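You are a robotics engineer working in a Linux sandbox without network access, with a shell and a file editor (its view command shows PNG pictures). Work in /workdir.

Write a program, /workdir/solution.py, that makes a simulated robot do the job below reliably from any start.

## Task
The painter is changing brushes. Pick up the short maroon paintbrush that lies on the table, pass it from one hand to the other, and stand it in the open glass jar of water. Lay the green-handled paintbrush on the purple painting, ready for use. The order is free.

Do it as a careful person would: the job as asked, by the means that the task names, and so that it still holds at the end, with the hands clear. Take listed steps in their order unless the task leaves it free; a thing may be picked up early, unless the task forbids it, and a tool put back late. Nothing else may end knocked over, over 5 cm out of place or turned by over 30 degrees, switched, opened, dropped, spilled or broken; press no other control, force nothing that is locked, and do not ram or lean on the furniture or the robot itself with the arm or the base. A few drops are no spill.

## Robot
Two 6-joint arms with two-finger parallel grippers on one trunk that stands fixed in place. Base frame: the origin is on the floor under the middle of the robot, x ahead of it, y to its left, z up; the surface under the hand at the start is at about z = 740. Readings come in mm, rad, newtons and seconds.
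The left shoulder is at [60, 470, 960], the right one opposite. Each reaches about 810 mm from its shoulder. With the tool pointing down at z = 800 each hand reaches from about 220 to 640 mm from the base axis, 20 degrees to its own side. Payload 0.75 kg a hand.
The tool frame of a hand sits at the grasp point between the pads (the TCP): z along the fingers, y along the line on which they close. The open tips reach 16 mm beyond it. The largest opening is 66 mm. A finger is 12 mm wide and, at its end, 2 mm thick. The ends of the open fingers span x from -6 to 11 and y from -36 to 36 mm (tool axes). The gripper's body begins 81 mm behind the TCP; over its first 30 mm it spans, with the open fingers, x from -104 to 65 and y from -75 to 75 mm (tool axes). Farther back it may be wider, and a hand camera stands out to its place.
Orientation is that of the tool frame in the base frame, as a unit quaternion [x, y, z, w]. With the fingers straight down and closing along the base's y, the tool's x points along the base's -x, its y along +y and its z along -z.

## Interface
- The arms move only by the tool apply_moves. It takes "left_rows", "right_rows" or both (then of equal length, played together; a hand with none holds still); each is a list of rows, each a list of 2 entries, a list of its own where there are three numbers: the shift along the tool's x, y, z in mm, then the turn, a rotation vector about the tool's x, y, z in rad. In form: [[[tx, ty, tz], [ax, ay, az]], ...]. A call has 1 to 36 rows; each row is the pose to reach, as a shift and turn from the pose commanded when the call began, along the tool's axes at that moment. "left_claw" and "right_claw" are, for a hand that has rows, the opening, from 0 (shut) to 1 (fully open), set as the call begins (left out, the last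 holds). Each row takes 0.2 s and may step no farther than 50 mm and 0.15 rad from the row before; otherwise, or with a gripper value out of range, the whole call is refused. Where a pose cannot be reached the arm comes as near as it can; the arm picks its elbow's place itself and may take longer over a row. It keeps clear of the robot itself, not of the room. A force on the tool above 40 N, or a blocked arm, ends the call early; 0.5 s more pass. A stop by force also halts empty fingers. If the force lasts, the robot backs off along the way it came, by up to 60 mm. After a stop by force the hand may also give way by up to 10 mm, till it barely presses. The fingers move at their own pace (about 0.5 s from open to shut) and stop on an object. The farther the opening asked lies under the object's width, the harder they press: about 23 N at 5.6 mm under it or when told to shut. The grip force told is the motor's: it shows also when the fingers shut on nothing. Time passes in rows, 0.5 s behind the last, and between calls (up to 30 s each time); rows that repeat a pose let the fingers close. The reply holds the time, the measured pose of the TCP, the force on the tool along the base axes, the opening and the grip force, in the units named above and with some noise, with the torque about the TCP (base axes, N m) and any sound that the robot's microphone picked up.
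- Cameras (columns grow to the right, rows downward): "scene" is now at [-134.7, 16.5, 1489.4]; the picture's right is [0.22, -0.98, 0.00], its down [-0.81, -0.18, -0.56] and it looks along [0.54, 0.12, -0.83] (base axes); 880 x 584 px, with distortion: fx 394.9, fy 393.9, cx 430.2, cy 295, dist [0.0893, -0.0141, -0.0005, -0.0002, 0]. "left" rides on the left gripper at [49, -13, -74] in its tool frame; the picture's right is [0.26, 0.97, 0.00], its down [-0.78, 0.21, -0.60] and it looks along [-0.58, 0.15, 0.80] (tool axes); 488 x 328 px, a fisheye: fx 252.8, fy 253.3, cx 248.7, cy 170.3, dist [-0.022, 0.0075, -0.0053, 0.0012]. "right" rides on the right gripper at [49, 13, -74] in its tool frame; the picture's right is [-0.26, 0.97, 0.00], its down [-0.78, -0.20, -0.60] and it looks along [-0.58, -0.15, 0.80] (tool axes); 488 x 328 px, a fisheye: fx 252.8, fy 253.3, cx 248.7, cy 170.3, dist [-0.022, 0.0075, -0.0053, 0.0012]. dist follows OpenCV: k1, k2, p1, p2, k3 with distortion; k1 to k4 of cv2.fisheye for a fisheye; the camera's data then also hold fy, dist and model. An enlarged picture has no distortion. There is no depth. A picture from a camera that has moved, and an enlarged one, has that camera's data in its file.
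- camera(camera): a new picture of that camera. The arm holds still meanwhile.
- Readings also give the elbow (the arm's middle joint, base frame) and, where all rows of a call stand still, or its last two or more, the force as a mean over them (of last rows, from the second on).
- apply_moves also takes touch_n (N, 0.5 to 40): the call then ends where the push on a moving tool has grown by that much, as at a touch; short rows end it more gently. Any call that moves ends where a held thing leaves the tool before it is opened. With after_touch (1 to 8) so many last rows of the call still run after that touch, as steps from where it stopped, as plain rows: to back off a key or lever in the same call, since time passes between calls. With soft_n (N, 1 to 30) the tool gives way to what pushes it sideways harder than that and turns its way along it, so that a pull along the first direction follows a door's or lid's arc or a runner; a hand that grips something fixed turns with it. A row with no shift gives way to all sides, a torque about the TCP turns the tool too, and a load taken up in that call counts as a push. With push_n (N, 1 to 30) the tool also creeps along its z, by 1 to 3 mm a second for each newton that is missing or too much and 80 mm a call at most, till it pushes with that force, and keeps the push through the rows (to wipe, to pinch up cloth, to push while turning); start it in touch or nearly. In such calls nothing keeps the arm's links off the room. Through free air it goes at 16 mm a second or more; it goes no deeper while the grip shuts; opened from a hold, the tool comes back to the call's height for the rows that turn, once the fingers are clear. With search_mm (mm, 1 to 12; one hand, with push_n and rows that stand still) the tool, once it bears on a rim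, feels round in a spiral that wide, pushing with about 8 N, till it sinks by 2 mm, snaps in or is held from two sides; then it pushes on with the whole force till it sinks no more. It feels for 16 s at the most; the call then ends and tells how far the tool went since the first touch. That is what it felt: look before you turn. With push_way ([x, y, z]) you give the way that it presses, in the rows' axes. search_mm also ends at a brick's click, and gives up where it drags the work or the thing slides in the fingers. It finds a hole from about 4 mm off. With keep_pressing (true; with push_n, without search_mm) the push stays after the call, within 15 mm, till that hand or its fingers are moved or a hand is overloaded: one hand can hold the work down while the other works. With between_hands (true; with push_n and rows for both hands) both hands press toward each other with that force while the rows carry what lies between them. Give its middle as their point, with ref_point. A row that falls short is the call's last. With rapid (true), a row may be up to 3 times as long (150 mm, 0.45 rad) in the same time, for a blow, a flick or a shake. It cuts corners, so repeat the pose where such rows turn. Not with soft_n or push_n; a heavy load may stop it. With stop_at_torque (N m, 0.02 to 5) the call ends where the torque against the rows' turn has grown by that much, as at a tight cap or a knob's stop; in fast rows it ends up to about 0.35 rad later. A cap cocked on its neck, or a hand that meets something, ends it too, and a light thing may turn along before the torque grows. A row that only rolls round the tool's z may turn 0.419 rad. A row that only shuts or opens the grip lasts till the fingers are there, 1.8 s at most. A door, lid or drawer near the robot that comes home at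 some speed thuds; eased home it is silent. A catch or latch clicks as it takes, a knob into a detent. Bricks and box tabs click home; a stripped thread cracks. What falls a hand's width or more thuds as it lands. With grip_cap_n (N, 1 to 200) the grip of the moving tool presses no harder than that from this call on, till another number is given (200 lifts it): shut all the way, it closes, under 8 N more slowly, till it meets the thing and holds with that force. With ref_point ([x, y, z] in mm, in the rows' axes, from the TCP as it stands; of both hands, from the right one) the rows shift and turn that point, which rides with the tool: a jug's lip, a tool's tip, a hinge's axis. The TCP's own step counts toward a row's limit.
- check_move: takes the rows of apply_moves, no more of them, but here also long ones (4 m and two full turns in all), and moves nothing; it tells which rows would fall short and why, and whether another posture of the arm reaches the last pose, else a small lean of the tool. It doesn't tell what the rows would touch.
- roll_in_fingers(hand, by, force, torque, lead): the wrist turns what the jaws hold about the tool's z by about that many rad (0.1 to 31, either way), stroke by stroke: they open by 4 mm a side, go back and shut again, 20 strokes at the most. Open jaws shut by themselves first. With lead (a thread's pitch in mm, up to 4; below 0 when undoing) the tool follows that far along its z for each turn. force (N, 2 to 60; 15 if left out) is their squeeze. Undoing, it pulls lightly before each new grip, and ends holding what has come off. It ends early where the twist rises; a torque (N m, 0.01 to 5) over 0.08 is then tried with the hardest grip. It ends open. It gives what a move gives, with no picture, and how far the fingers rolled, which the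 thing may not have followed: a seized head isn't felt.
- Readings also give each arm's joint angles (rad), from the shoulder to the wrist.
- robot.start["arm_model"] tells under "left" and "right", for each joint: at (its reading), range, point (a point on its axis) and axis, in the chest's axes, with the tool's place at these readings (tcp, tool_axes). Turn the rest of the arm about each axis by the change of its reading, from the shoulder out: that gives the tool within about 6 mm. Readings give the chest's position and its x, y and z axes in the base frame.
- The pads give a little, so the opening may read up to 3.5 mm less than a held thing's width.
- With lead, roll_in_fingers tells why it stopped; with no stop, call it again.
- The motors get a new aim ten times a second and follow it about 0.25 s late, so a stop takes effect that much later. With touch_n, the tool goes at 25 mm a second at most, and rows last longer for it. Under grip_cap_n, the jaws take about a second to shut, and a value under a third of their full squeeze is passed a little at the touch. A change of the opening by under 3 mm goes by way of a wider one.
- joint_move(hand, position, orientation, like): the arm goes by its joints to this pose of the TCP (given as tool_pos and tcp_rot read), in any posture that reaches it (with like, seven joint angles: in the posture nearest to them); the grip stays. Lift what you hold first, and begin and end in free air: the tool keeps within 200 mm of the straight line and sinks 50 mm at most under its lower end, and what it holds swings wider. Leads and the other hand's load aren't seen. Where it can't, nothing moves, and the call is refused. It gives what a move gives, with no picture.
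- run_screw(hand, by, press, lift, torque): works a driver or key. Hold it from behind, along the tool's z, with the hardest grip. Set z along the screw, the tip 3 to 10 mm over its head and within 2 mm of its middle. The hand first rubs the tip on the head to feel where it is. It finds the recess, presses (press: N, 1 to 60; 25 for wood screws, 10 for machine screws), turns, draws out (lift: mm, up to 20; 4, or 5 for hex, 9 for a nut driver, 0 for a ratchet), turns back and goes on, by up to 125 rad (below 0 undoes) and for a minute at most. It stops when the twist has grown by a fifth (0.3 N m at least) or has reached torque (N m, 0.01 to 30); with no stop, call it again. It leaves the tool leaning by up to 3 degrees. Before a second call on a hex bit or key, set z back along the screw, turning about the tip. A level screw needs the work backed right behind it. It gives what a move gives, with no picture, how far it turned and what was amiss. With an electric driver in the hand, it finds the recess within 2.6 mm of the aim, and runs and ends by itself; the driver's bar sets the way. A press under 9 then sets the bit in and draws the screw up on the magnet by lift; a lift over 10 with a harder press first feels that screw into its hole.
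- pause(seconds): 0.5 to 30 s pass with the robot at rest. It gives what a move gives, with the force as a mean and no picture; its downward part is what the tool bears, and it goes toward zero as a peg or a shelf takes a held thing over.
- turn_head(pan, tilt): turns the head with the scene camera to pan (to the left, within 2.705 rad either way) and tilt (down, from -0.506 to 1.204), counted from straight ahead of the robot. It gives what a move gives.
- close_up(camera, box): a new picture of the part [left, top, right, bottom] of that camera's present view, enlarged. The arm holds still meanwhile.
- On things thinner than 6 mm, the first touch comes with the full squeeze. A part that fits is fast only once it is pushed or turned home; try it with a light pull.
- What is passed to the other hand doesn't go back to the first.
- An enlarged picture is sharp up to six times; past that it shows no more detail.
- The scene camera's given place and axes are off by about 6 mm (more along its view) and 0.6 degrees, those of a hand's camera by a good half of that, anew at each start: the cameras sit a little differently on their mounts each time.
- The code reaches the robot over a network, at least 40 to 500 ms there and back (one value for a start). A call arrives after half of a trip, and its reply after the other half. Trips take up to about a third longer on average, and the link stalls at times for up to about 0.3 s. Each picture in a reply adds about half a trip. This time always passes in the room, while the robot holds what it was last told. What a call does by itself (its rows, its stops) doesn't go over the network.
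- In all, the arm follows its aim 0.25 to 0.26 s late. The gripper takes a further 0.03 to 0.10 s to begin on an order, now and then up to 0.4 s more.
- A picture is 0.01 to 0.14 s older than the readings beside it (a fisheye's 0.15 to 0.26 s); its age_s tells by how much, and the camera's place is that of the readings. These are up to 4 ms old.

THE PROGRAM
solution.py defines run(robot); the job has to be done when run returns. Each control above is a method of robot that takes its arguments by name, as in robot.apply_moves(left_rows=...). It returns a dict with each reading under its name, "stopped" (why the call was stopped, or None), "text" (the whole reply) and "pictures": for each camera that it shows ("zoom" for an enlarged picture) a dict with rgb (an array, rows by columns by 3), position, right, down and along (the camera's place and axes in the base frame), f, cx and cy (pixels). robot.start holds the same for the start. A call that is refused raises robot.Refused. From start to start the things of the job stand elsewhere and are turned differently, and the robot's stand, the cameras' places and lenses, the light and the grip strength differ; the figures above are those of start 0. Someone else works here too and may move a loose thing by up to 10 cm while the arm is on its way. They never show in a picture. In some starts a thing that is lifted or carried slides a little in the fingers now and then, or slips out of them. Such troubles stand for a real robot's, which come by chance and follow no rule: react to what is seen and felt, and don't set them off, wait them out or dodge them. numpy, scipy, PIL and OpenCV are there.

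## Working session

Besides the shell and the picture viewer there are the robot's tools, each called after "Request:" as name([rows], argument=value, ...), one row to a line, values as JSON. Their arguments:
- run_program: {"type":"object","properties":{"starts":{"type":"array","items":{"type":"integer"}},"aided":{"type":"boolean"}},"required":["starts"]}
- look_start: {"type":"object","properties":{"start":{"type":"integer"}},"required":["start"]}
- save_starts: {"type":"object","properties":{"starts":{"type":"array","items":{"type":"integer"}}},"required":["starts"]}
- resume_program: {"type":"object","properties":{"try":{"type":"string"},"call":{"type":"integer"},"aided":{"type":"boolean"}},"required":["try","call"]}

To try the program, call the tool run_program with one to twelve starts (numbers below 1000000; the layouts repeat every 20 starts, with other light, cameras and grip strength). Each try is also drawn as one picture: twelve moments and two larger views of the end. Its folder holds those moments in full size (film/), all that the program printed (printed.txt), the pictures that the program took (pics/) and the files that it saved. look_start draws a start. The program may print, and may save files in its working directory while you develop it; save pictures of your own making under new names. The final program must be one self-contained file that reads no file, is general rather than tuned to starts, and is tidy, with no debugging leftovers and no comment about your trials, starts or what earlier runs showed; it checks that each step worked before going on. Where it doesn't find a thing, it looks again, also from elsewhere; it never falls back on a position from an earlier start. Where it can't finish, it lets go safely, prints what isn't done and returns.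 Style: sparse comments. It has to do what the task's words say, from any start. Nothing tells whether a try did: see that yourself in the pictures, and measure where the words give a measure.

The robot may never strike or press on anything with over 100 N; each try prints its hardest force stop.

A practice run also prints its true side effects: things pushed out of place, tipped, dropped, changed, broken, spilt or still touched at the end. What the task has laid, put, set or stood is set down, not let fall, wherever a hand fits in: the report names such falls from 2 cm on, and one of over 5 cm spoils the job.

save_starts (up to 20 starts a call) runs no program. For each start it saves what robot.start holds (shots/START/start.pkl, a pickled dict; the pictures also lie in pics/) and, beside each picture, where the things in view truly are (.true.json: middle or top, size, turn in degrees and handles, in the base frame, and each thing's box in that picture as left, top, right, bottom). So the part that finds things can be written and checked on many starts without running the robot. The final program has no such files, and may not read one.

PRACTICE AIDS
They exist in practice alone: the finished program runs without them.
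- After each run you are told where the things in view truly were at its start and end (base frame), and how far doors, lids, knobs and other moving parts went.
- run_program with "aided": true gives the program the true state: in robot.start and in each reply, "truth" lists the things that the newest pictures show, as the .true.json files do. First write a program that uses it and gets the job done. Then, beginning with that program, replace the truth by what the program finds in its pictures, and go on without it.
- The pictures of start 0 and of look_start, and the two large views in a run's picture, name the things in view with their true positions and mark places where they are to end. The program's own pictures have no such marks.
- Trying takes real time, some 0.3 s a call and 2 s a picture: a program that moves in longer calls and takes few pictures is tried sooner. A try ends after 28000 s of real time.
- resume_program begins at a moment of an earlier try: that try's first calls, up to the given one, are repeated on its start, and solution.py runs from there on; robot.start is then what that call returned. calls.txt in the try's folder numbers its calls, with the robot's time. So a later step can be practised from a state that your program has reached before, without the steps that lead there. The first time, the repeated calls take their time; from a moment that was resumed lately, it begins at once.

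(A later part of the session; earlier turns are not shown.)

```bash
cd /workdir; cat dev/e_job.py
```

```text
class Job:
    def __init__(self, robot):
        self.robot = robot
        self.arms = [Arm(robot, "left"), Arm(robot, "right")]
        self.table = self.jar = self.painting = None
        self.first_hand = self.receiver = None
        self.in_work = GREEN
        self.setbacks = {GREEN: 0, MAROON: 0}
        self.delivered, self.confirmed = set(), set()
        self.handover_places, self.doubted_places = [], []

    def other(self, arm):
        return self.arms[arm is self.arms[0]]

    def surroundings(self):
        return Surroundings(self.table, self.jar, RIM_Z + 100 * (MAROON in self.delivered))

    def close_up(self, points, margin):
        return View(self.robot.close_up(camera="scene", box=self.table.wide.box(points, margin))["pictures"]["zoom"])

    def look_around(self, middle, half):
        return self.close_up(level(middle) + box_points((-half, half), (-half, half), (TABLE_Z, RIM_Z), half), 0)

    def survey(self):
        """Clear the view and picture the table."""
        for arm in self.arms:
            arm.park()
        self.robot.turn_head(pan=0.0, tilt=0.92)
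        self.table = Mosaic(View(self.robot.camera(camera="scene")["pictures"]["scene"]), [])
        self.table.parts = [self.look_around(TABLE_MIDDLE + y * EY, 310) for y in (-290, 290)]
        score, jar = find_jar(self.table, TABLE_MIDDLE, TABLE_HALF)
        self.jar = jar if score > JAR_SEEN else self.jar

    def green_lies_on_painting(self):
        painting = self.search("painting", find_painting, PAINTING_SEEN)
        return painting_margin(point_on(self.search_brush(GREEN), [0, GREEN.length]), painting) > 3

    def maroon_stands_in_jar(self):
        scope = self.jar + box_points((-90, 90), (-90, 90), (-40, 120), 180)
        if shows_standing(self.close_up(scope, 0), self.jar):
            return True
        self.take_viewpoint(self.receiver, [(1, self.table.origin)])
        view = self.other(self.receiver).look()
        self.withdraw(self.other(self.receiver))
        score, jar = find_jar(view, self.jar, 90, (-8, 0, 8))
        return score > 0.6 * JAR_SEEN and shows_standing(view, jar)

    def search(self, name, find, enough):
        """Find a thing in the survey, or else from above with each hand in turn."""
        score, thing = find(self.table, TABLE_MIDDLE, TABLE_HALF)
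        if score > enough:
            return thing
        for arm in self.arms:
            for x, y in ((300, 300), (300, 570), (300, 60), (520, 150), (560, 450)):
                middle = np.array([x, arm.outward * y, TRAVEL_Z])
                rotation = arm.linkage.radial(middle, 1.9 if x < 400 else 1.5)
                arm.travel(middle, rotation, opening=MAX_OPENING)
                score, thing = find(arm.look(), middle, 300)
                if score > enough:
                    break
            arm.park()
            if score > enough:
                return thing
        self.setbacks[self.in_work] += 2
        raise Setback(f"the {name} is nowhere to be seen")

    def search_brush(self, kind):
        def find(view, middle, half):
            return find_lying(view, kind, middle, half, doubted=self.doubted_places)

        return self.search(kind.name, find, BRUSH_SEEN)

    def jar_has_moved(self):
        score, jar = find_jar(self.look_around(self.jar, 150), self.jar, 170)
        moved = score > JAR_SEEN and length(jar - self.jar) > 8
        self.jar = jar if moved else self.jar
        return moved

    def able_arms(self, kind, arms):
        """Those of the arms that could go on with a brush once they had picked it up."""
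        if kind is GREEN:
            self.painting = self.search("painting", find_painting, PAINTING_SEEN)
            return [arm for arm in arms if length(level(self.painting.centre - arm.linkage.shoulder)) < 790]
        sample = Brush(np.zeros(3), EX)
        taken = into_hand(sample, taking_pose(sample, grip_rotation(sample.way, 0, TAKE_SLANT), TAKE_AT))
        return [arm for arm in arms if plan_lean(self.receiver or self.other(arm), taken, self.jar) is not None]

    def fetch(self, kind):
        """Pick a brush up with a hand that can go on with it, or else lay it where that becomes possible."""
        if self.jar is None:
            self.jar = self.search("jar", find_jar, JAR_SEEN)
        brush = self.search_brush(kind)
        passed = kind is MAROON and self.receiver is not None
        allowed = [self.receiver] if passed else self.arms
        able = self.able_arms(kind, allowed)
        if not able:
            raise Setback(f"the place for the {kind.name} is out of reach")
        for arms, direct in ((able, True), (allowed, False)):
            options = [(cost - 2 * (kind is MAROON and arm is self.first_hand), arm) for arm in arms
                       for cost, _ in plan_grasps(arm, kind, brush, self.surroundings(), passed and direct)[:1]]
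            if options:
                arm = cheapest_first(options)[0][1]
                self.doubted_places.append(point_on(brush, kind.handle / 2))
                self.pick(arm, kind, brush, passed and direct)
                self.doubted_places.pop()
                if kind is MAROON:
                    self.first_hand = self.first_hand or arm
                if direct:
                    return
                self.put_aside(arm, able, passed)
                raise Setback(f"the {kind.name} lay awkwardly and was laid down anew")
        raise Setback(f"the {kind.name} lies out of reach")

    def pick(self, arm, kind, brush, for_standing):
        expected, planned = self.hover(arm, kind, brush, for_standing)
        grasp, opening = planned, kind.thickness + 18
        for _ in range(3):
            arm.steer(level(grasp[0]) + (planned[0][2] + 24) * EZ, grasp[1])
            score, brush, _ = sight_brush(arm.look(), kind, expected, 28, [15, 15, 2], [0.1, 0.1, 0.03])
            if score < BRUSH_SEEN or length(point_on(brush, kind.belly) - point_on(expected, kind.belly)) > 35:
                raise Setback(f"the {kind.name} is not under the hand")
            grasp = following(planned, expected, brush)
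            if length(level(grasp[0] - arm.position)) < 4 and abs(arm.rotation[:, 1] @ brush.way) < 0.1:
                break
        arm.glide(arm.aim[0] + level(grasp[0] - arm.position), arm.aim[1], opening=opening)
        if not arm.feel_down(grasp[0]):
            raise Setback("the fingers did not meet the table")
        # A leaning hand stands on one finger, and has to sink as the fingers close.
        sink = (opening - kind.thickness) / 2 * abs(arm.rotation[2, 1])
        arm.set_fingers(kind.thickness + 6)
        if sink > 1:
            p, r = arm.aim
            arm.play([(p - (sink + press) * EZ, r) for press in (0, 4, 4, 4, 4, 0, 0)])
        arm.set_fingers(0)
        if not 0.45 < arm.width / kind.thickness < 1.15:
            raise Setback(f"the fingers closed to {arm.width} mm, which is not the {kind.name}")
        arm.kind, arm.held = kind, into_hand(brush, grasp)
        arm.steer(arm.position + CARRY_HEIGHT * EZ, arm.aim[1], 10, 10)
        arm.check_hold()

    def hover(self, arm, kind, brush, for_standing):
        """Find the brush from the hand and bring the hand over it; gives the brush and the grasp."""
        around = self.surroundings()
        height = around.jar_top + 65
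        for _ in range(3):
            grasps = plan_grasps(arm, kind, brush, around, for_standing)
            if not grasps:
                break
            arm.travel(*plan_hover(arm, kind, brush, grasps[0][1][1], height), opening=MAX_OPENING)
            self.jar_has_moved()
            view, expected = arm.look(), brush
            score, brush = find_lying(view, kind, point_on(expected, kind.handle / 2), 210, 1)
            if score < BRUSH_SEEN:
                raise Setback(f"the {arm.side} hand does not see the {kind.name}")
            score, jar = find_jar(view, self.jar, 75, (-8, 0, 8))
            around = Surroundings(view, jar if score > JAR_SEEN else self.jar, around.jar_top)
            grasps = plan_grasps(arm, kind, brush, around, for_standing)
            if grasps and length(brush.butt - expected.butt) < 60:
                position, rotation = grasps[0][1]
                self.carry(arm, (arm.within_reach(level(position) + height * EZ, rotation), rotation))
                arm.glide(position + 45 * EZ, rotation, opening=40)
                return brush, (position, rotation)
        raise Setback(f"the {kind.name} has shifted out of the {arm.side} hand's reach")

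    def carry(self, arm, pose):
        """Go to a pose the short way if that is free, else over the top."""
        load, path, around = arm.outline(arm.width), blend(arm.aim, pose), self.surroundings()
        rooms = [around.room(placed(load, station)) for station in (arm.aim, *path)]
        if arm.can_follow(path) and min(rooms) > min(rooms[0], rooms[-1], 15) - 5:
            arm.glide(*pose, 20)
        else:
            arm.travel(*pose, around.jar_top + TRAVEL_Z - RIM_Z)

    def lay(self, arm, pose):
        arm.check_hold()
        arm.steer(pose[0] + 16 * EZ, pose[1], 5)
        if not arm.feel_down(pose[0]):
            raise Setback(f"the {arm.kind.name} met nothing to lie on")
        arm.let_go(35, 60 * EZ)

    def put_aside(self, arm, next_arms=(), for_standing=False):
        """Lay the held brush on a free part of the table, where one of the next arms, if any, takes it with ease."""
        around, kind = self.surroundings(), arm.kind
        handy = 380 * EX + sum(80 * other.outward for other in next_arms) * EY

        def cost_of(brush):
            bed = placed(box_points((-20, kind.length + 20), (-25, 25), (0, 0), 25), (brush.butt, frame(brush.way, EZ)))
            return 12 * around.clutter(bed) + length(level(bed.mean(0)) - handy) / 150

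        middles = box_points((320, 520), (-arm.outward * 120, arm.outward * 300), (TABLE_Z, TABLE_Z), 60)
        options = []
        for pose in itertools.islice(plan_layings(arm, middles, cost_of, around), 200):
            costs = [cost for other in next_arms
                     for cost, _ in plan_grasps(other, kind, from_hand(arm.held, pose), around, for_standing)]
            if costs or not next_arms:
                options.append((min(costs, default=0), pose))
                if options[-1][0] < EASY_GRASP:
                    break
        if not options:
            raise Setback(f"there is no place to lay the {kind.name}")
        pose = cheapest_first(options)[0][1]
        arm.travel(pose[0] + CARRY_HEIGHT * EZ, pose[1], TRAVEL_Z + 50)
        self.lay(arm, pose)

    def lay_on_painting(self, arm):
        score, painting = find_painting(self.look_around(TABLE_MIDDLE, 420), TABLE_MIDDLE, TABLE_HALF)
        if score < PAINTING_SEEN:
            painting = self.painting

        def cost_of(brush):
            margin = painting_margin(point_on(brush, [0, GREEN.length]), painting)
            aside = length(level(point_on(brush, GREEN.length / 2) - painting.centre))
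            return aside / 80 + 0.05 * max(50 - margin, 0) if margin > 15 else np.inf

        offsets = box_points((-120, 120), (-90, 90), (0, 0), 30)[:, :2]
        pose = next(plan_layings(arm, painting.centre + offsets @ painting.axes, cost_of, self.surroundings()), None)
        if pose is None:
            self.put_aside(arm, [self.other(arm)])
            raise Setback(f"the {arm.side} arm does not reach the painting")
        self.carry(arm, (pose[0] + (CARRY_HEIGHT + 8) * EZ, pose[1]))
        score, now = find_painting(self.look_around(painting.centre, 300), painting.centre, 330)
        if score > PAINTING_SEEN and length(now.centre - painting.centre) > 15:
            self.painting = now
            raise Setback("the painting has shifted")
        self.lay(arm, pose)
        self.delivered.add(GREEN)

    def hand_over(self, giver):
        taker = self.other(giver)
        self.jar_has_moved()
        plan = plan_handover(giver, taker, self.surroundings(), self.handover_places)
        if plan is None or len(self.handover_places) > 2:
            self.handover_places.clear()
            self.put_aside(giver, [giver])
            raise Setback("the grip did not suit the other hand, so the brush was laid down anew")
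        (giving, taking), spot = plan, taking_spot(giver)
        self.handover_places.append(taking[0])
        giver.travel(*giving)
        giver.check_hold()
        brush = from_hand(giver.held, giver.pose)
        taking = following(taking, from_hand(giver.held, giving), brush)
        taker.travel(taking[0] - TAKE_RUN_UP * taking[1][:, 2], taking[1], opening=MAX_OPENING)
        view, reach, spread = taker.look(), 45, 15
        for back in (35, 0, 0, 0, 0, 0):
            score, seen, _ = sight_brush(view, MAROON, brush, reach, spread, spread / 150)
            if score < BRUSH_SEEN:
                raise Setback(f"the {taker.side} hand does not see the brush held out to it")
            taking, brush = taking_pose(seen, following(taking, brush, seen)[1] if back else taking[1], spot), seen
            if (np.abs(taker.rotation.T @ (taking[0] - taker.position)) < [7, 4, 2.5]).all():
                break
            taker.set_fingers(TAKE_OPENING)
            taker.steer(taking[0] - back * taking[1][:, 2], taking[1], 2 + back / 10)
            view, reach, spread = taker.look(point_on(brush, [-25, 100])), 18, 8
        else:
            raise Setback(f"the {taker.side} hand did not come round the brush")
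        taker.set_fingers(0)
        if not 3.5 < taker.width < 9:
            raise Setback(f"the {taker.side} fingers closed to {taker.width} mm, which is no sure hold")
        taker.kind, taker.held = MAROON, into_hand(brush, taking_pose(brush, taker.rotation, spot))
        self.receiver = taker
        giver.let_go(35, -70 * giver.aim[1][:, 2])
        giver.park()
        taker.rest()
        taker.check_hold()

    def stand_in_jar(self, arm):
        self.jar_has_moved()
        lean = plan_lean(arm, arm.held, self.jar)
        if lean is None:
            raise Setback(f"the {arm.side} arm does not reach the jar")
        self.delivered.add(MAROON)
        position, rotation = dipping_pose(arm, arm.held, self.jar, RIM_Z + 45, lean)
        arm.travel(position, rotation, position[2] + 40)
        arm.check_hold()
        self.take_viewpoint(arm, [(1, self.table.origin)])
        for height, tolerance in ((RIM_Z + 22, 7), (RIM_Z - 25, 11)):
            for _ in range(4):
                brush = self.sight_over_jar(arm)
                if off_line(self.jar, brush) < tolerance and abs(point_on(brush, MAROON.length)[2] - height) < 15:
                    break
                if height < RIM_Z and off_line(self.jar, brush) > RIM_RADIUS:
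                    raise Setback("the brush has missed the jar's mouth")
                self.dip(arm, height, lean)
            else:
                raise Setback("the brush does not come over the jar's mouth")
            self.dip(arm, height - 50, lean)
        bottom = dipping_pose(arm, arm.held, self.jar, JAR_FLOOR_Z, lean)[0][2]
        arm.feel_down(level(arm.position) + bottom * EZ)
        if arm.position[2] > bottom + 18:
            raise Setback("the brush does not go down to the jar's bottom")
        arm.let_go(MAX_OPENING, 70 * EZ - 45 * arm.aim[1][:, 2])
        self.withdraw(self.other(arm))
        arm.rise(TRAVEL_Z + 40)

    def dip(self, arm, height, lean):
        """Bring the brush's tip to a height on its way into the jar, allowing for the arm's sag."""
        tip, sag = point_on(arm.held, MAROON.length), arm.aim[1][2, 2] - arm.rotation[2, 2]
        wanted, raised = (dipping_pose(arm, arm.held, self.jar, height, angle) for angle in (lean, lean + sag))
        arm.steer(placed(tip, wanted), raised[1], 4, 8, tip)

    def take_viewpoint(self, holder, known_views):
        helper = self.other(holder)
        position, entry, rotation = plan_viewpoint(helper, holder, self.jar, known_views)
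        self.withdraw(helper)
        helper.swing(entry, rotation)
        helper.glide(position, rotation)

    def sight_over_jar(self, arm):
        """Locate the held brush relative to the jar from two sides."""
        helper = self.other(arm)
        arm.rest()
        guess = from_hand(arm.held, arm.pose)
        scope = np.array([guess.butt, self.jar - 50 * EZ])
        sightings = self.sight_with_jar(self.close_up(scope, 30), guess, [0], 10)
        for _ in range(3):
            sightings += self.sight_with_jar(helper.look(scope, 45), guess, range(-16, 17, 8), 45)
            if len(sightings) > 1:
                brush = fit_brush(MAROON, sightings, guess, 12, 0.1)
                arm.held = into_hand(brush, arm.pose)
                return brush
            if self.jar_has_moved():
                raise Setback("the jar has shifted")
            self.take_viewpoint(arm, [(1, sighting.origin) for sighting in sightings] + [(0.8, helper.position)])
        raise Setback("brush and jar cannot be seen together from two sides")

    def sight_with_jar(self, view, guess, height_errors, camera_error):
        """The brush's sighting, if any, with the camera shifted so that it sees the jar in its known place."""
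        jar_score, jar = find_jar(view, self.jar, 90, height_errors)
        score, _, sighting = sight_brush(view, MAROON, guess, 40, 15, 0.1)
        if jar_score < JAR_SEEN or score < BRUSH_SEEN or length(jar - self.jar) > camera_error:
            return []
        return [sighting._replace(origin=sighting.origin + self.jar - jar)]

    def withdraw(self, arm):
        """Take an empty hand back from whatever it is at, and park it."""
        if not arm.parked:
            position, rotation = arm.aim
            pose = arm.within_reach(position - 60 * rotation[:, 2], rotation), rotation
            arm.set_fingers(max(arm.width, 35))
            if arm.can_follow(blend(arm.aim, pose)):
                arm.glide(*pose, 15)
            arm.park()

    def recover(self):
        for arm in sorted(self.arms, key=lambda arm: bool(arm.held)):
            arm.rest()
            if arm.held:
                with suppress(Setback):
                    arm.check_hold()
            if not arm.held:
                self.withdraw(arm)

    def take_next(self):
        """Check what has been put in place and take up the next brush; tells whether there was one."""
        self.survey()
        for kind, is_in_place in ((GREEN, self.green_lies_on_painting), (MAROON, self.maroon_stands_in_jar)):
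            if self.setbacks[kind] >= PATIENCE:
                continue
            self.in_work = kind
            self.confirmed.discard(kind)
            if kind not in self.delivered:
                self.fetch(kind)
                return True
            if not is_in_place():
                self.delivered.remove(kind)
                raise Setback(f"the {kind.name} is not in its place")
            self.confirmed.add(kind)
        return False

    def step(self):
        """Do the next stage of the job; tells whether there was one."""
        arm = next((arm for arm in self.arms if arm.held), None)
        if arm is None:
            return self.take_next()
        if self.setbacks[arm.kind] >= PATIENCE:
            self.put_aside(arm)
        elif arm.kind is GREEN:
            self.lay_on_painting(arm)
        elif arm is self.receiver:
            self.stand_in_jar(arm)
        else:
            self.hand_over(arm)
        return True

    def run(self):
        upset = False
        while sum(self.setbacks.values()) < 2 * PATIENCE + 6:
            try:
                if upset:
                    self.recover()
                upset = False
                if not self.step():
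                    break
            except (Setback, self.robot.Refused) as setback:
                print("Setback:", setback)
                self.setbacks[self.in_work] += 1
                upset = True
        for kind, place in ((GREEN, "lying on the painting"), (MAROON, "standing in the jar")):
            if kind in self.confirmed:
                print(f"Done: the {kind.name} is {place}.")
            else:
                print(f"Not done: the {kind.name} was not seen {place}.")


def run(robot):
    Job(robot).run()
```

```bash
cd /workdir; cat dev/a_base.py dev/b_arm.py
```

```text
"""Stand the maroon brush in the jar, by way of a hand-over, and lay the green brush on the painting."""
import itertools
from collections import namedtuple
from contextlib import suppress

import cv2
import numpy as np
from scipy.optimize import least_squares
from scipy.spatial import cKDTree
from scipy.spatial.transform import Rotation

EX, EY, EZ = np.eye(3)
TABLE_Z = 740.0
TABLE_MIDDLE, TABLE_HALF = np.array([490.0, 0.0, TABLE_Z]), (360, 750)
FINGER_TIP = 16.0
MAX_OPENING = 66.0
TRAVEL_Z = 1010.0
PLATE_X, PLATE_Z = 180.0, 833.0

JAR_RADIUS, RIM_RADIUS = 36.0, 26.3
RIM_Z, JAR_FLOOR_Z = TABLE_Z + 102, TABLE_Z + 4
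PAINTING_SIZE = np.array([349.0, 283.0])
PAINTING_Z = TABLE_Z + 4

# Places along a brush count from the butt of its handle.
Kind = namedtuple("Kind", "name length handle thickness belly dark hue")
MAROON = Kind("maroon brush", 200.0, 154.0, 9.0, 128.0, dark=1, hue=0)
GREEN = Kind("green brush", 240.0, 173.0, 14.0, 135.0, dark=0, hue=1)
HANDLE_PROFILE = (0, 0.33, 0.65, 0.76, 0.84, 1), (0.44, 0.66, 0.885, 0.94, 0.93, 0.77)
TAKE_AT, TAKE_DEPTH, TAKE_SLANT, TAKE_OPENING, TAKE_RUN_UP = 52.0, 4.0, 0.42, 50.0, 80.0
CARRY_HEIGHT = 35.0
BRUSH_SEEN, JAR_SEEN, PAINTING_SEEN = 0.25, 0.24, 0.35
EASY_GRASP = 0.9
PATIENCE = 7

Brush = namedtuple("Brush", "butt way")
Painting = namedtuple("Painting", "centre axes")


class Setback(Exception):
    """A step did not work; the message says what was seen or felt."""


def unit(v):
    v = np.asarray(v, float)
    return v / np.linalg.norm(v, axis=-1, keepdims=True)


def turn(axis, angle):
    return Rotation.from_rotvec(np.asarray(axis, float) * angle).as_matrix()


def turn_vector(matrix):
    return Rotation.from_matrix(matrix).as_rotvec()


def across(v, axis):
    return v - np.multiply.outer(v @ axis, axis)


def level(v):
    return across(np.asarray(v, float), EZ)


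def length(v):
    return np.linalg.norm(v, axis=-1)


def frame(x, z):
    z = unit(z)
    x = unit(across(np.asarray(x, float), z))
    return np.column_stack([x, np.cross(z, x), z])


def placed(points, pose):
    return points @ pose[1].T + pose[0]


def point_on(brush, distance):
    return brush.butt + np.multiply.outer(distance, brush.way)


def off_line(point, brush):
    return length(across(point - brush.butt, brush.way))


def into_hand(brush, pose):
    return Brush(pose[1].T @ (brush.butt - pose[0]), pose[1].T @ brush.way)


def from_hand(held, pose):
    return Brush(pose[0] + pose[1] @ held.butt, pose[1] @ held.way)


def box_points(xs, ys, zs, spacing=13):
    ticks = [np.linspace(a, b, int(np.ceil(abs(b - a) / spacing)) + 1) for a, b in (xs, ys, zs)]
    return np.array(list(itertools.product(*ticks)))


class View:
    """A picture with its camera model."""

    def __init__(self, picture):
        self.rgb = np.ascontiguousarray(picture["rgb"], np.uint8)
        self.size = np.array(self.rgb.shape[1::-1])
        self.origin = np.array(picture["position"], float)
        self.axes = np.array([picture["right"], picture["down"], picture["along"]], float)
        self.focal = np.array([picture["f"], picture.get("fy", picture["f"])], float)
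        self.centre = np.array([picture["cx"], picture["cy"]], float)
        self.dist = picture.get("dist")
        self.fisheye = picture.get("model") == "fisheye"
        colours = self.rgb[::4, ::4].reshape(-1, 3)
        order = np.argsort(colours.min(1))
        self.white = np.median(colours[order[int(0.8 * len(order)):int(0.95 * len(order))]], 0).astype(np.float32) + 1

    def project(self, points):
        local = (np.asarray(points, float) - self.origin) @ self.axes.T
        xy = local[..., :2] / np.maximum(local[..., 2:], 1e-3)
        r2 = (xy * xy).sum(-1, keepdims=True)
        if self.fisheye:
            r = np.sqrt(r2) + 1e-9
            angle = np.arctan(r)
            xy = xy / r * angle * np.polyval([*self.dist[3::-1], 1], angle * angle)
        elif self.dist is not None:
            k1, k2, p1, p2, k3 = self.dist
            r2 = np.minimum(r2, 4)
            tangent = np.array([p2, p1])
            xy = xy * (np.polyval([k3, k2, k1, 1], r2) + 2 * (np.clip(xy, -2, 2) @ tangent)[..., None]) + r2 * tangent
        return xy * self.focal + self.centre

    def box(self, points, margin):
        pixels = self.project(points)
        first = np.clip(pixels.min(0) - margin, 0, self.size - 40)
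        return [int(edge) for edge in (*first, *np.clip(pixels.max(0) + margin, first + 40, self.size))]

    def sample(self, points):
        """Colours at a grid of points in space, and which of them lie in the picture."""
        pixels = np.clip(self.project(points), -9, 9999).astype(np.float32)
        colours = cv2.remap(self.rgb, pixels, None, cv2.INTER_LINEAR, borderMode=cv2.BORDER_REPLICATE)
        return colours.astype(np.float32), ((pixels >= 0) & (pixels <= self.size - 1)).all(-1)


class Mosaic:
    """A wide picture, overlaid with enlarged parts of it."""

    def __init__(self, wide, parts):
        self.wide, self.parts, self.origin, self.white = wide, parts, wide.origin, wide.white

    def sample(self, points):
        colours, seen = self.wide.sample(points)
        for part in self.parts:
            sharp, inside = part.sample(points)
            colours[inside] = sharp[inside] * self.white / part.white
        return colours, seen


class Linkage:
    """Closed-form kinematics; angles are waist, shoulder, elbow, forearm roll, wrist and tool roll."""

    JOINTS = [0, 1, 3, 4, 5, 6]

    def __init__(self, model, chest):
        points = np.array(model["point"], float)
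        upper, fore = points[3] - points[1], points[5] - points[3]
        mirror = np.sign(model["axis"][0][2])
        self.signs = np.array([mirror, 1, 1, mirror, 1, mirror])
        self.shoulder = points[1] + np.round(chest)
        self.upper, self.fore, self.hand = length(upper), length(fore), length(model["tcp"] - points[5])
        self.crook = model["at"][3] - np.arccos(unit(upper) @ unit(fore))
        self.low, self.high = np.array(model["range"], float)[self.JOINTS].T

    def from_reading(self, angles):
        return np.array(angles)[self.JOINTS] * self.signs

    def to_reading(self, q):
        return np.insert(q * self.signs, 2, 0.0).tolist()

    def forward(self, q):
        waist = turn(EZ, q[0])
        forearm = waist @ turn(EY, q[1] + q[2])
        rotation = forearm @ turn(EZ, q[3]) @ turn(EY, q[4]) @ turn(EZ, q[5])
        elbow = self.shoulder + self.upper * (waist @ turn(EY, q[1] + self.crook))[:, 2]
        return elbow + self.fore * forearm[:, 2] + self.hand * rotation[:, 2], rotation

    def slack(self, position, rotation):
        """How far the arm is from being fully stretched at this pose."""
        return self.upper + self.fore - length(position - rotation[:, 2] * self.hand - self.shoulder)

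    def postures(self, position, rotation, margin=0.06):
        if self.slack(position, rotation) < 2:
            return []
        wrist = position - rotation[:, 2] * self.hand - self.shoulder
        waist = np.arctan2(wrist[1], wrist[0])
        bend = np.arccos(max((wrist @ wrist - self.upper ** 2 - self.fore ** 2) / (2 * self.upper * self.fore), -1))
        rise = np.arctan2(length(wrist[:2]), wrist[2]) - np.arctan2(self.fore * np.sin(bend),
                                                                  self.upper + self.fore * np.cos(bend))
        m = (turn(EZ, waist) @ turn(EY, rise + bend)).T @ rotation
        rolls = [0.0] if length(m[:2, 2]) < 1e-3 else np.arctan2(m[1, 2], m[0, 2]) + np.array([0, np.pi])
        found = []
        for roll in rolls:
            roll = (roll + np.pi) % (2 * np.pi) - np.pi
            rest = turn(EZ, -roll) @ m
            q = np.array([waist, rise - self.crook, bend + self.crook, roll,
                          np.arctan2(rest[0, 2], rest[2, 2]), np.arctan2(rest[1, 0], rest[1, 1])])
            if (q > self.low + margin).all() and (q < self.high - margin).all():
                found.append(q)
        return sorted(found, key=lambda q: abs(q[3]))

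    def shifted(self, q, place):
        """The posture with the same wrist angles that brings the tool nearest to a place."""
        def miss(change):
            return np.r_[self.forward(q + np.pad(change, (0, 3)))[0] - place, 60 * change]

        straightest = min(self.crook + 0.25 - q[2], -1e-3)
        return q + np.pad(least_squares(miss, np.full(3, 0.01), bounds=([-1, -1, straightest], 1), ftol=1e-3).x, (0, 3))

    def route(self, start, end):
        first, last = self.forward(start)[0], self.forward(end)[0]
        count = int(max(length(last - first) / 35, length((end - start)[3:]) / 0.12)) + 2
        return [self.forward(self.shifted(start + (end - start) * t, first + (last - first) * t))
                for t in np.arange(1, count) / count]

    def radial(self, position, pitch, roll=0.0):
        """The tool in the arm's own plane, which lets the wrist pass through straight without spinning."""
        way = position - self.shoulder
        return turn(EZ, np.arctan2(way[1], way[0])) @ turn(EY, np.pi / 2 + pitch) @ turn(EZ, roll)


def hand_points(opening):
    """Points all over the gripper and wrist, in the tool frame."""
    parts = [box_points((-22, 22), (-75, 75), (-104, -77)), box_points((38, 64), (-24, 24), (-94, -72)),
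             box_points((-112, -60), (-22, 22), (-134, -86), 26), box_points((-36, 36), (-34, 34), (-230, -110), 36)]
    for z, side in itertools.product(range(16, -76, -13), (-1, 1)):
        wide, thick = np.interp(z, [-55, 16], [27, 6]), np.interp(z, [-45, 16], [26, 2])
        parts.append(box_points((-wide, wide), (side * opening / 2, side * (opening / 2 + thick)), (z, z), 27))
    return np.vstack(parts)


def blend(start, end, step=25.0, angle=0.1):
    """Poses along the straight way from one pose to another, without the first."""
    (p, r), (q, s) = start, end
    twist = turn_vector(r.T @ s)
    count = int(np.ceil(max(length(q - p) / step, length(twist) / angle, 1)))
    return [(p + (q - p) * t, r @ turn(twist, t)) for t in np.arange(1, count + 1) / count]


class Arm:
    """One arm: the pose last commanded (aim), the readings last taken, its camera and the brush it holds."""

    def __init__(self, robot, side):
        self.robot, self.side = robot, side
        self.linkage = Linkage(robot.start["arm_model"][side], robot.start["chest position"])
        self.outward = np.sign(self.linkage.shoulder[1])
        self.read(robot.start)
        self.aim, self.parked = self.pose, False
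        self.kind = self.held = None
        self.lens = View(robot.start["pictures"][side])
        self.lens_trust, self.lens.origin = find_mount(self.lens, self.pose, self.width)
        self.lens.axes = self.lens.axes @ self.rotation

    def read(self, reply):
        self.position = np.array(reply[self.side + "_tool_pos"], float)
        self.rotation = Rotation.from_quat(reply[self.side + "_tcp_rot"]).as_matrix()
        self.pose = self.position, self.rotation
        self.width = reply[self.side + "_grip_width"]
        self.force = np.array(reply[self.side + "_force"], float)
        self.angles = self.linkage.from_reading(reply[self.side + "_joint angles"])

    def look(self, points=None, margin=20):
        """A picture from the hand's camera, enlarged round some points if they are given."""
        if points is None:
            view = View(self.robot.camera(camera=self.side)["pictures"][self.side])
            if self.width > MAX_OPENING - 2:
                self.lens_trust, self.lens.origin = best([find_mount(view, self.pose, self.width),
                                                          (self.lens_trust, self.lens.origin)])
        else:
            box = self.lens.box((points - self.position) @ self.rotation, margin)
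            view = View(self.robot.close_up(camera=self.side, box=box)["pictures"]["zoom"])
        view.origin = self.position + self.rotation @ self.lens.origin
        return view

    def check_hold(self):
        """Make sure of the brush in the fingers, and follow it if it has slid."""
        expected = from_hand(self.held, self.pose)
        score, brush, _ = sight_brush(self.look(), self.kind, expected, 8, 5, 0.06)
        if self.width < 2 and score < 0.2:
            name, self.kind, self.held = self.kind.name, None, None
            raise Setback(f"the {name} is not in the {self.side} hand")
        if score > 0.3 and length(point_on(brush, [0, 200]) - point_on(expected, [0, 200])).max() > 15:
            self.held = into_hand(brush, self.pose)

    def outline(self, opening):
        """Points all over the hand and what it holds, in the tool frame."""
        load = [point_on(self.held, np.linspace(0, self.kind.length, 11))] if self.held else []
        return np.vstack([hand_points(opening), *load])

    def play(self, poses, opening=None):
        self.parked = False
        for first in range(0, len(poses), 36):
            batch = poses[first:first + 36]
            p, r = self.aim
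            order = {self.side + "_rows": [[(r.T @ (q - p)).tolist(), turn_vector(r.T @ s).tolist()] for q, s in batch]}
            if opening is not None:
                order[self.side + "_claw"] = float(np.clip(opening / MAX_OPENING, 0, 1))
            reply = self.robot.apply_moves(**order)
            self.read(reply)
            self.aim = batch[-1]
            if reply["stopped"] or "out of reach" in reply["text"]:
                self.aim = self.pose
                raise Setback(f"the {self.side} arm was stopped: {reply['stopped'] or 'out of reach'}")

    def rest(self):
        for _ in range(6):
            before = self.position
            self.read(self.robot.pause(seconds=0.5))
            if length(self.position - before) < 1.2:
                break
        if length(self.position - self.aim[0]) > 60:
            self.aim = self.pose
            raise Setback(f"the {self.side} arm did not get where it was sent")

    def glide(self, position, rotation, step=25.0, opening=None):
        pose = self.within_reach(position, rotation, 3), rotation
        self.play(blend(self.aim, pose, step) + [pose], opening)
        self.rest()

    def steer(self, place, rotation, tolerance=3.0, step=15.0, point=0 * EX):
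        """Move so that by the readings, which trail the aim, a point of the tool comes to a place."""
        for _ in range(3):
            lag = placed(point, self.aim) - placed(point, self.pose)
            self.glide(place + lag - rotation @ point, rotation, step)
            if length(placed(point, self.pose) - place) < tolerance:
                break

    def swing(self, position, rotation, opening=None):
        """Go straight to a pose while the wrist joints turn evenly, which keeps them within their limits."""
        position = self.within_reach(position, rotation)
        postures = self.linkage.postures(position, rotation)
        if not postures:
            raise Setback(f"the {self.side} arm has no posture for {np.round(position)}")
        self.follow(self.linkage.route(self.angles, postures[0]) + [(position, rotation)], opening)

    def follow(self, stations, opening=None):
        poses = [self.aim]
        for pose in stations + stations[-1:]:
            poses += blend(poses[-1], pose, 45, 0.145)
        self.play(poses, opening)
        self.rest()

    def climb(self, pose, angles, height):
        """Poses straight up to a height, with their joint angles; the tool turns only where the wrist needs it."""
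        (p, r), path = pose, []
        for z in np.linspace(p[2], height, int(np.ceil(max(height - p[2], 0) / 20)) + 1)[1:]:
            place = self.within_reach(level(p) + z * EZ, r, 5)
            near = [q for q in self.linkage.postures(place, r) if np.abs(q - angles).max() < 0.5]
            angles = near[0] if near else self.linkage.shifted(angles, place)
            place, r = self.linkage.forward(angles)
            path.append(((place, r), angles))
        return path

    def rise(self, height):
        path = self.climb(self.aim, self.angles, height)
        if path:
            self.follow([pose for pose, _ in path])

    def travel(self, position, rotation, height=TRAVEL_Z, opening=None):
        """Go up, across and down to a pose."""
        end = self.within_reach(position, rotation, 5), rotation
        postures = self.linkage.postures(*end)
        if not postures:
            raise Setback(f"the {self.side} arm has no posture for {np.round(position)}")
        self.rise(height)
        down = [(end, postures[0]), *self.climb(end, postures[0], height)][::-1]
        self.follow(self.linkage.route(self.angles, down[0][1]) + [pose for pose, _ in down], opening)

    def set_fingers(self, opening):
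        self.play([self.aim] * 3, opening)

    def let_go(self, opening, retreat):
        self.set_fingers(self.width + 10)
        self.kind = self.held = None
        self.set_fingers(opening)
        self.glide(self.aim[0] + retreat, self.aim[1], 10)

    def within_reach(self, position, rotation, slack=12.0):
        """The place drawn back toward the shoulder as far as the arm needs."""
        back = unit(level(self.linkage.shoulder - position + rotation[:, 2] * self.linkage.hand))
        for distance in range(0, 400, 2):
            if self.linkage.slack(position + distance * back, rotation) >= slack:
                break
        return position + distance * back

    def can_follow(self, poses):
        """Whether the joints can run on through these poses without a limit or a jump."""
        angles = self.angles
        for pose in poses:
            postures = [q for q in self.linkage.postures(*pose) if np.abs(q - angles).max() < 0.7]
            if not postures:
                return False
            angles = postures[0]
        return True

    def has_play(self, position, rotation):
        """Whether the hand can back away from this pose with its wrist well bent and far from its limits."""
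        near, far = (self.linkage.postures(position - back * rotation[:, 2], rotation, 0.2) for back in (0, 90))
        return bool(near and far and min(abs(near[0][4]), abs(far[0][4])) > 0.35 and abs(near[0][3]) < 2.2
                    and np.abs(near[0] - far[0]).max() < 0.9)

    def park(self):
        if not self.parked:
            self.rise(TRAVEL_Z)
            position, rotation = self.linkage.shoulder + [240, 0, 130], frame(-EX, -EZ)
            self.swing(position, rotation, MAX_OPENING)
            # An absolute move, so that the aim is known exactly again.
            like = self.linkage.to_reading(self.linkage.postures(position, rotation)[0])
            with suppress(self.robot.Refused):
                self.read(self.robot.joint_move(hand=self.side, position=position.tolist(), like=like,
                                                orientation=Rotation.from_matrix(rotation).as_quat().tolist()))
            self.parked = True

    def feel_down(self, place, step=3.0):
        """Step down to about a place till the hand no longer follows, then ease off; tells whether it touched."""
        heights, expected, sideways = [self.position[2]], place[2], unit(level(self.rotation[:, 1]))
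        while heights[-1] > expected - 20 and self.aim[0][2] > heights[-1] - 30:
            p, r = self.aim
            drift = (self.position - place) @ sideways
            if heights[-1] > expected + 12 and abs(drift) > 1.5:
                p = p - np.clip(0.7 * drift, -step, step) * sideways
            self.play([(p - step * EZ, r)] * 2)
            heights.append(self.position[2])
            # Friction also stalls the arm, until it has got going.
            stalled = len(heights) > 2 and heights[-3] - heights[-1] < 0.6 * step
            if self.force[2] > 16 or (stalled and heights[-1] < min(heights[0] - 5, expected + 14)):
                self.play([(p + 1.5 * step * EZ, r)] * 2)
                return True
        return False
```

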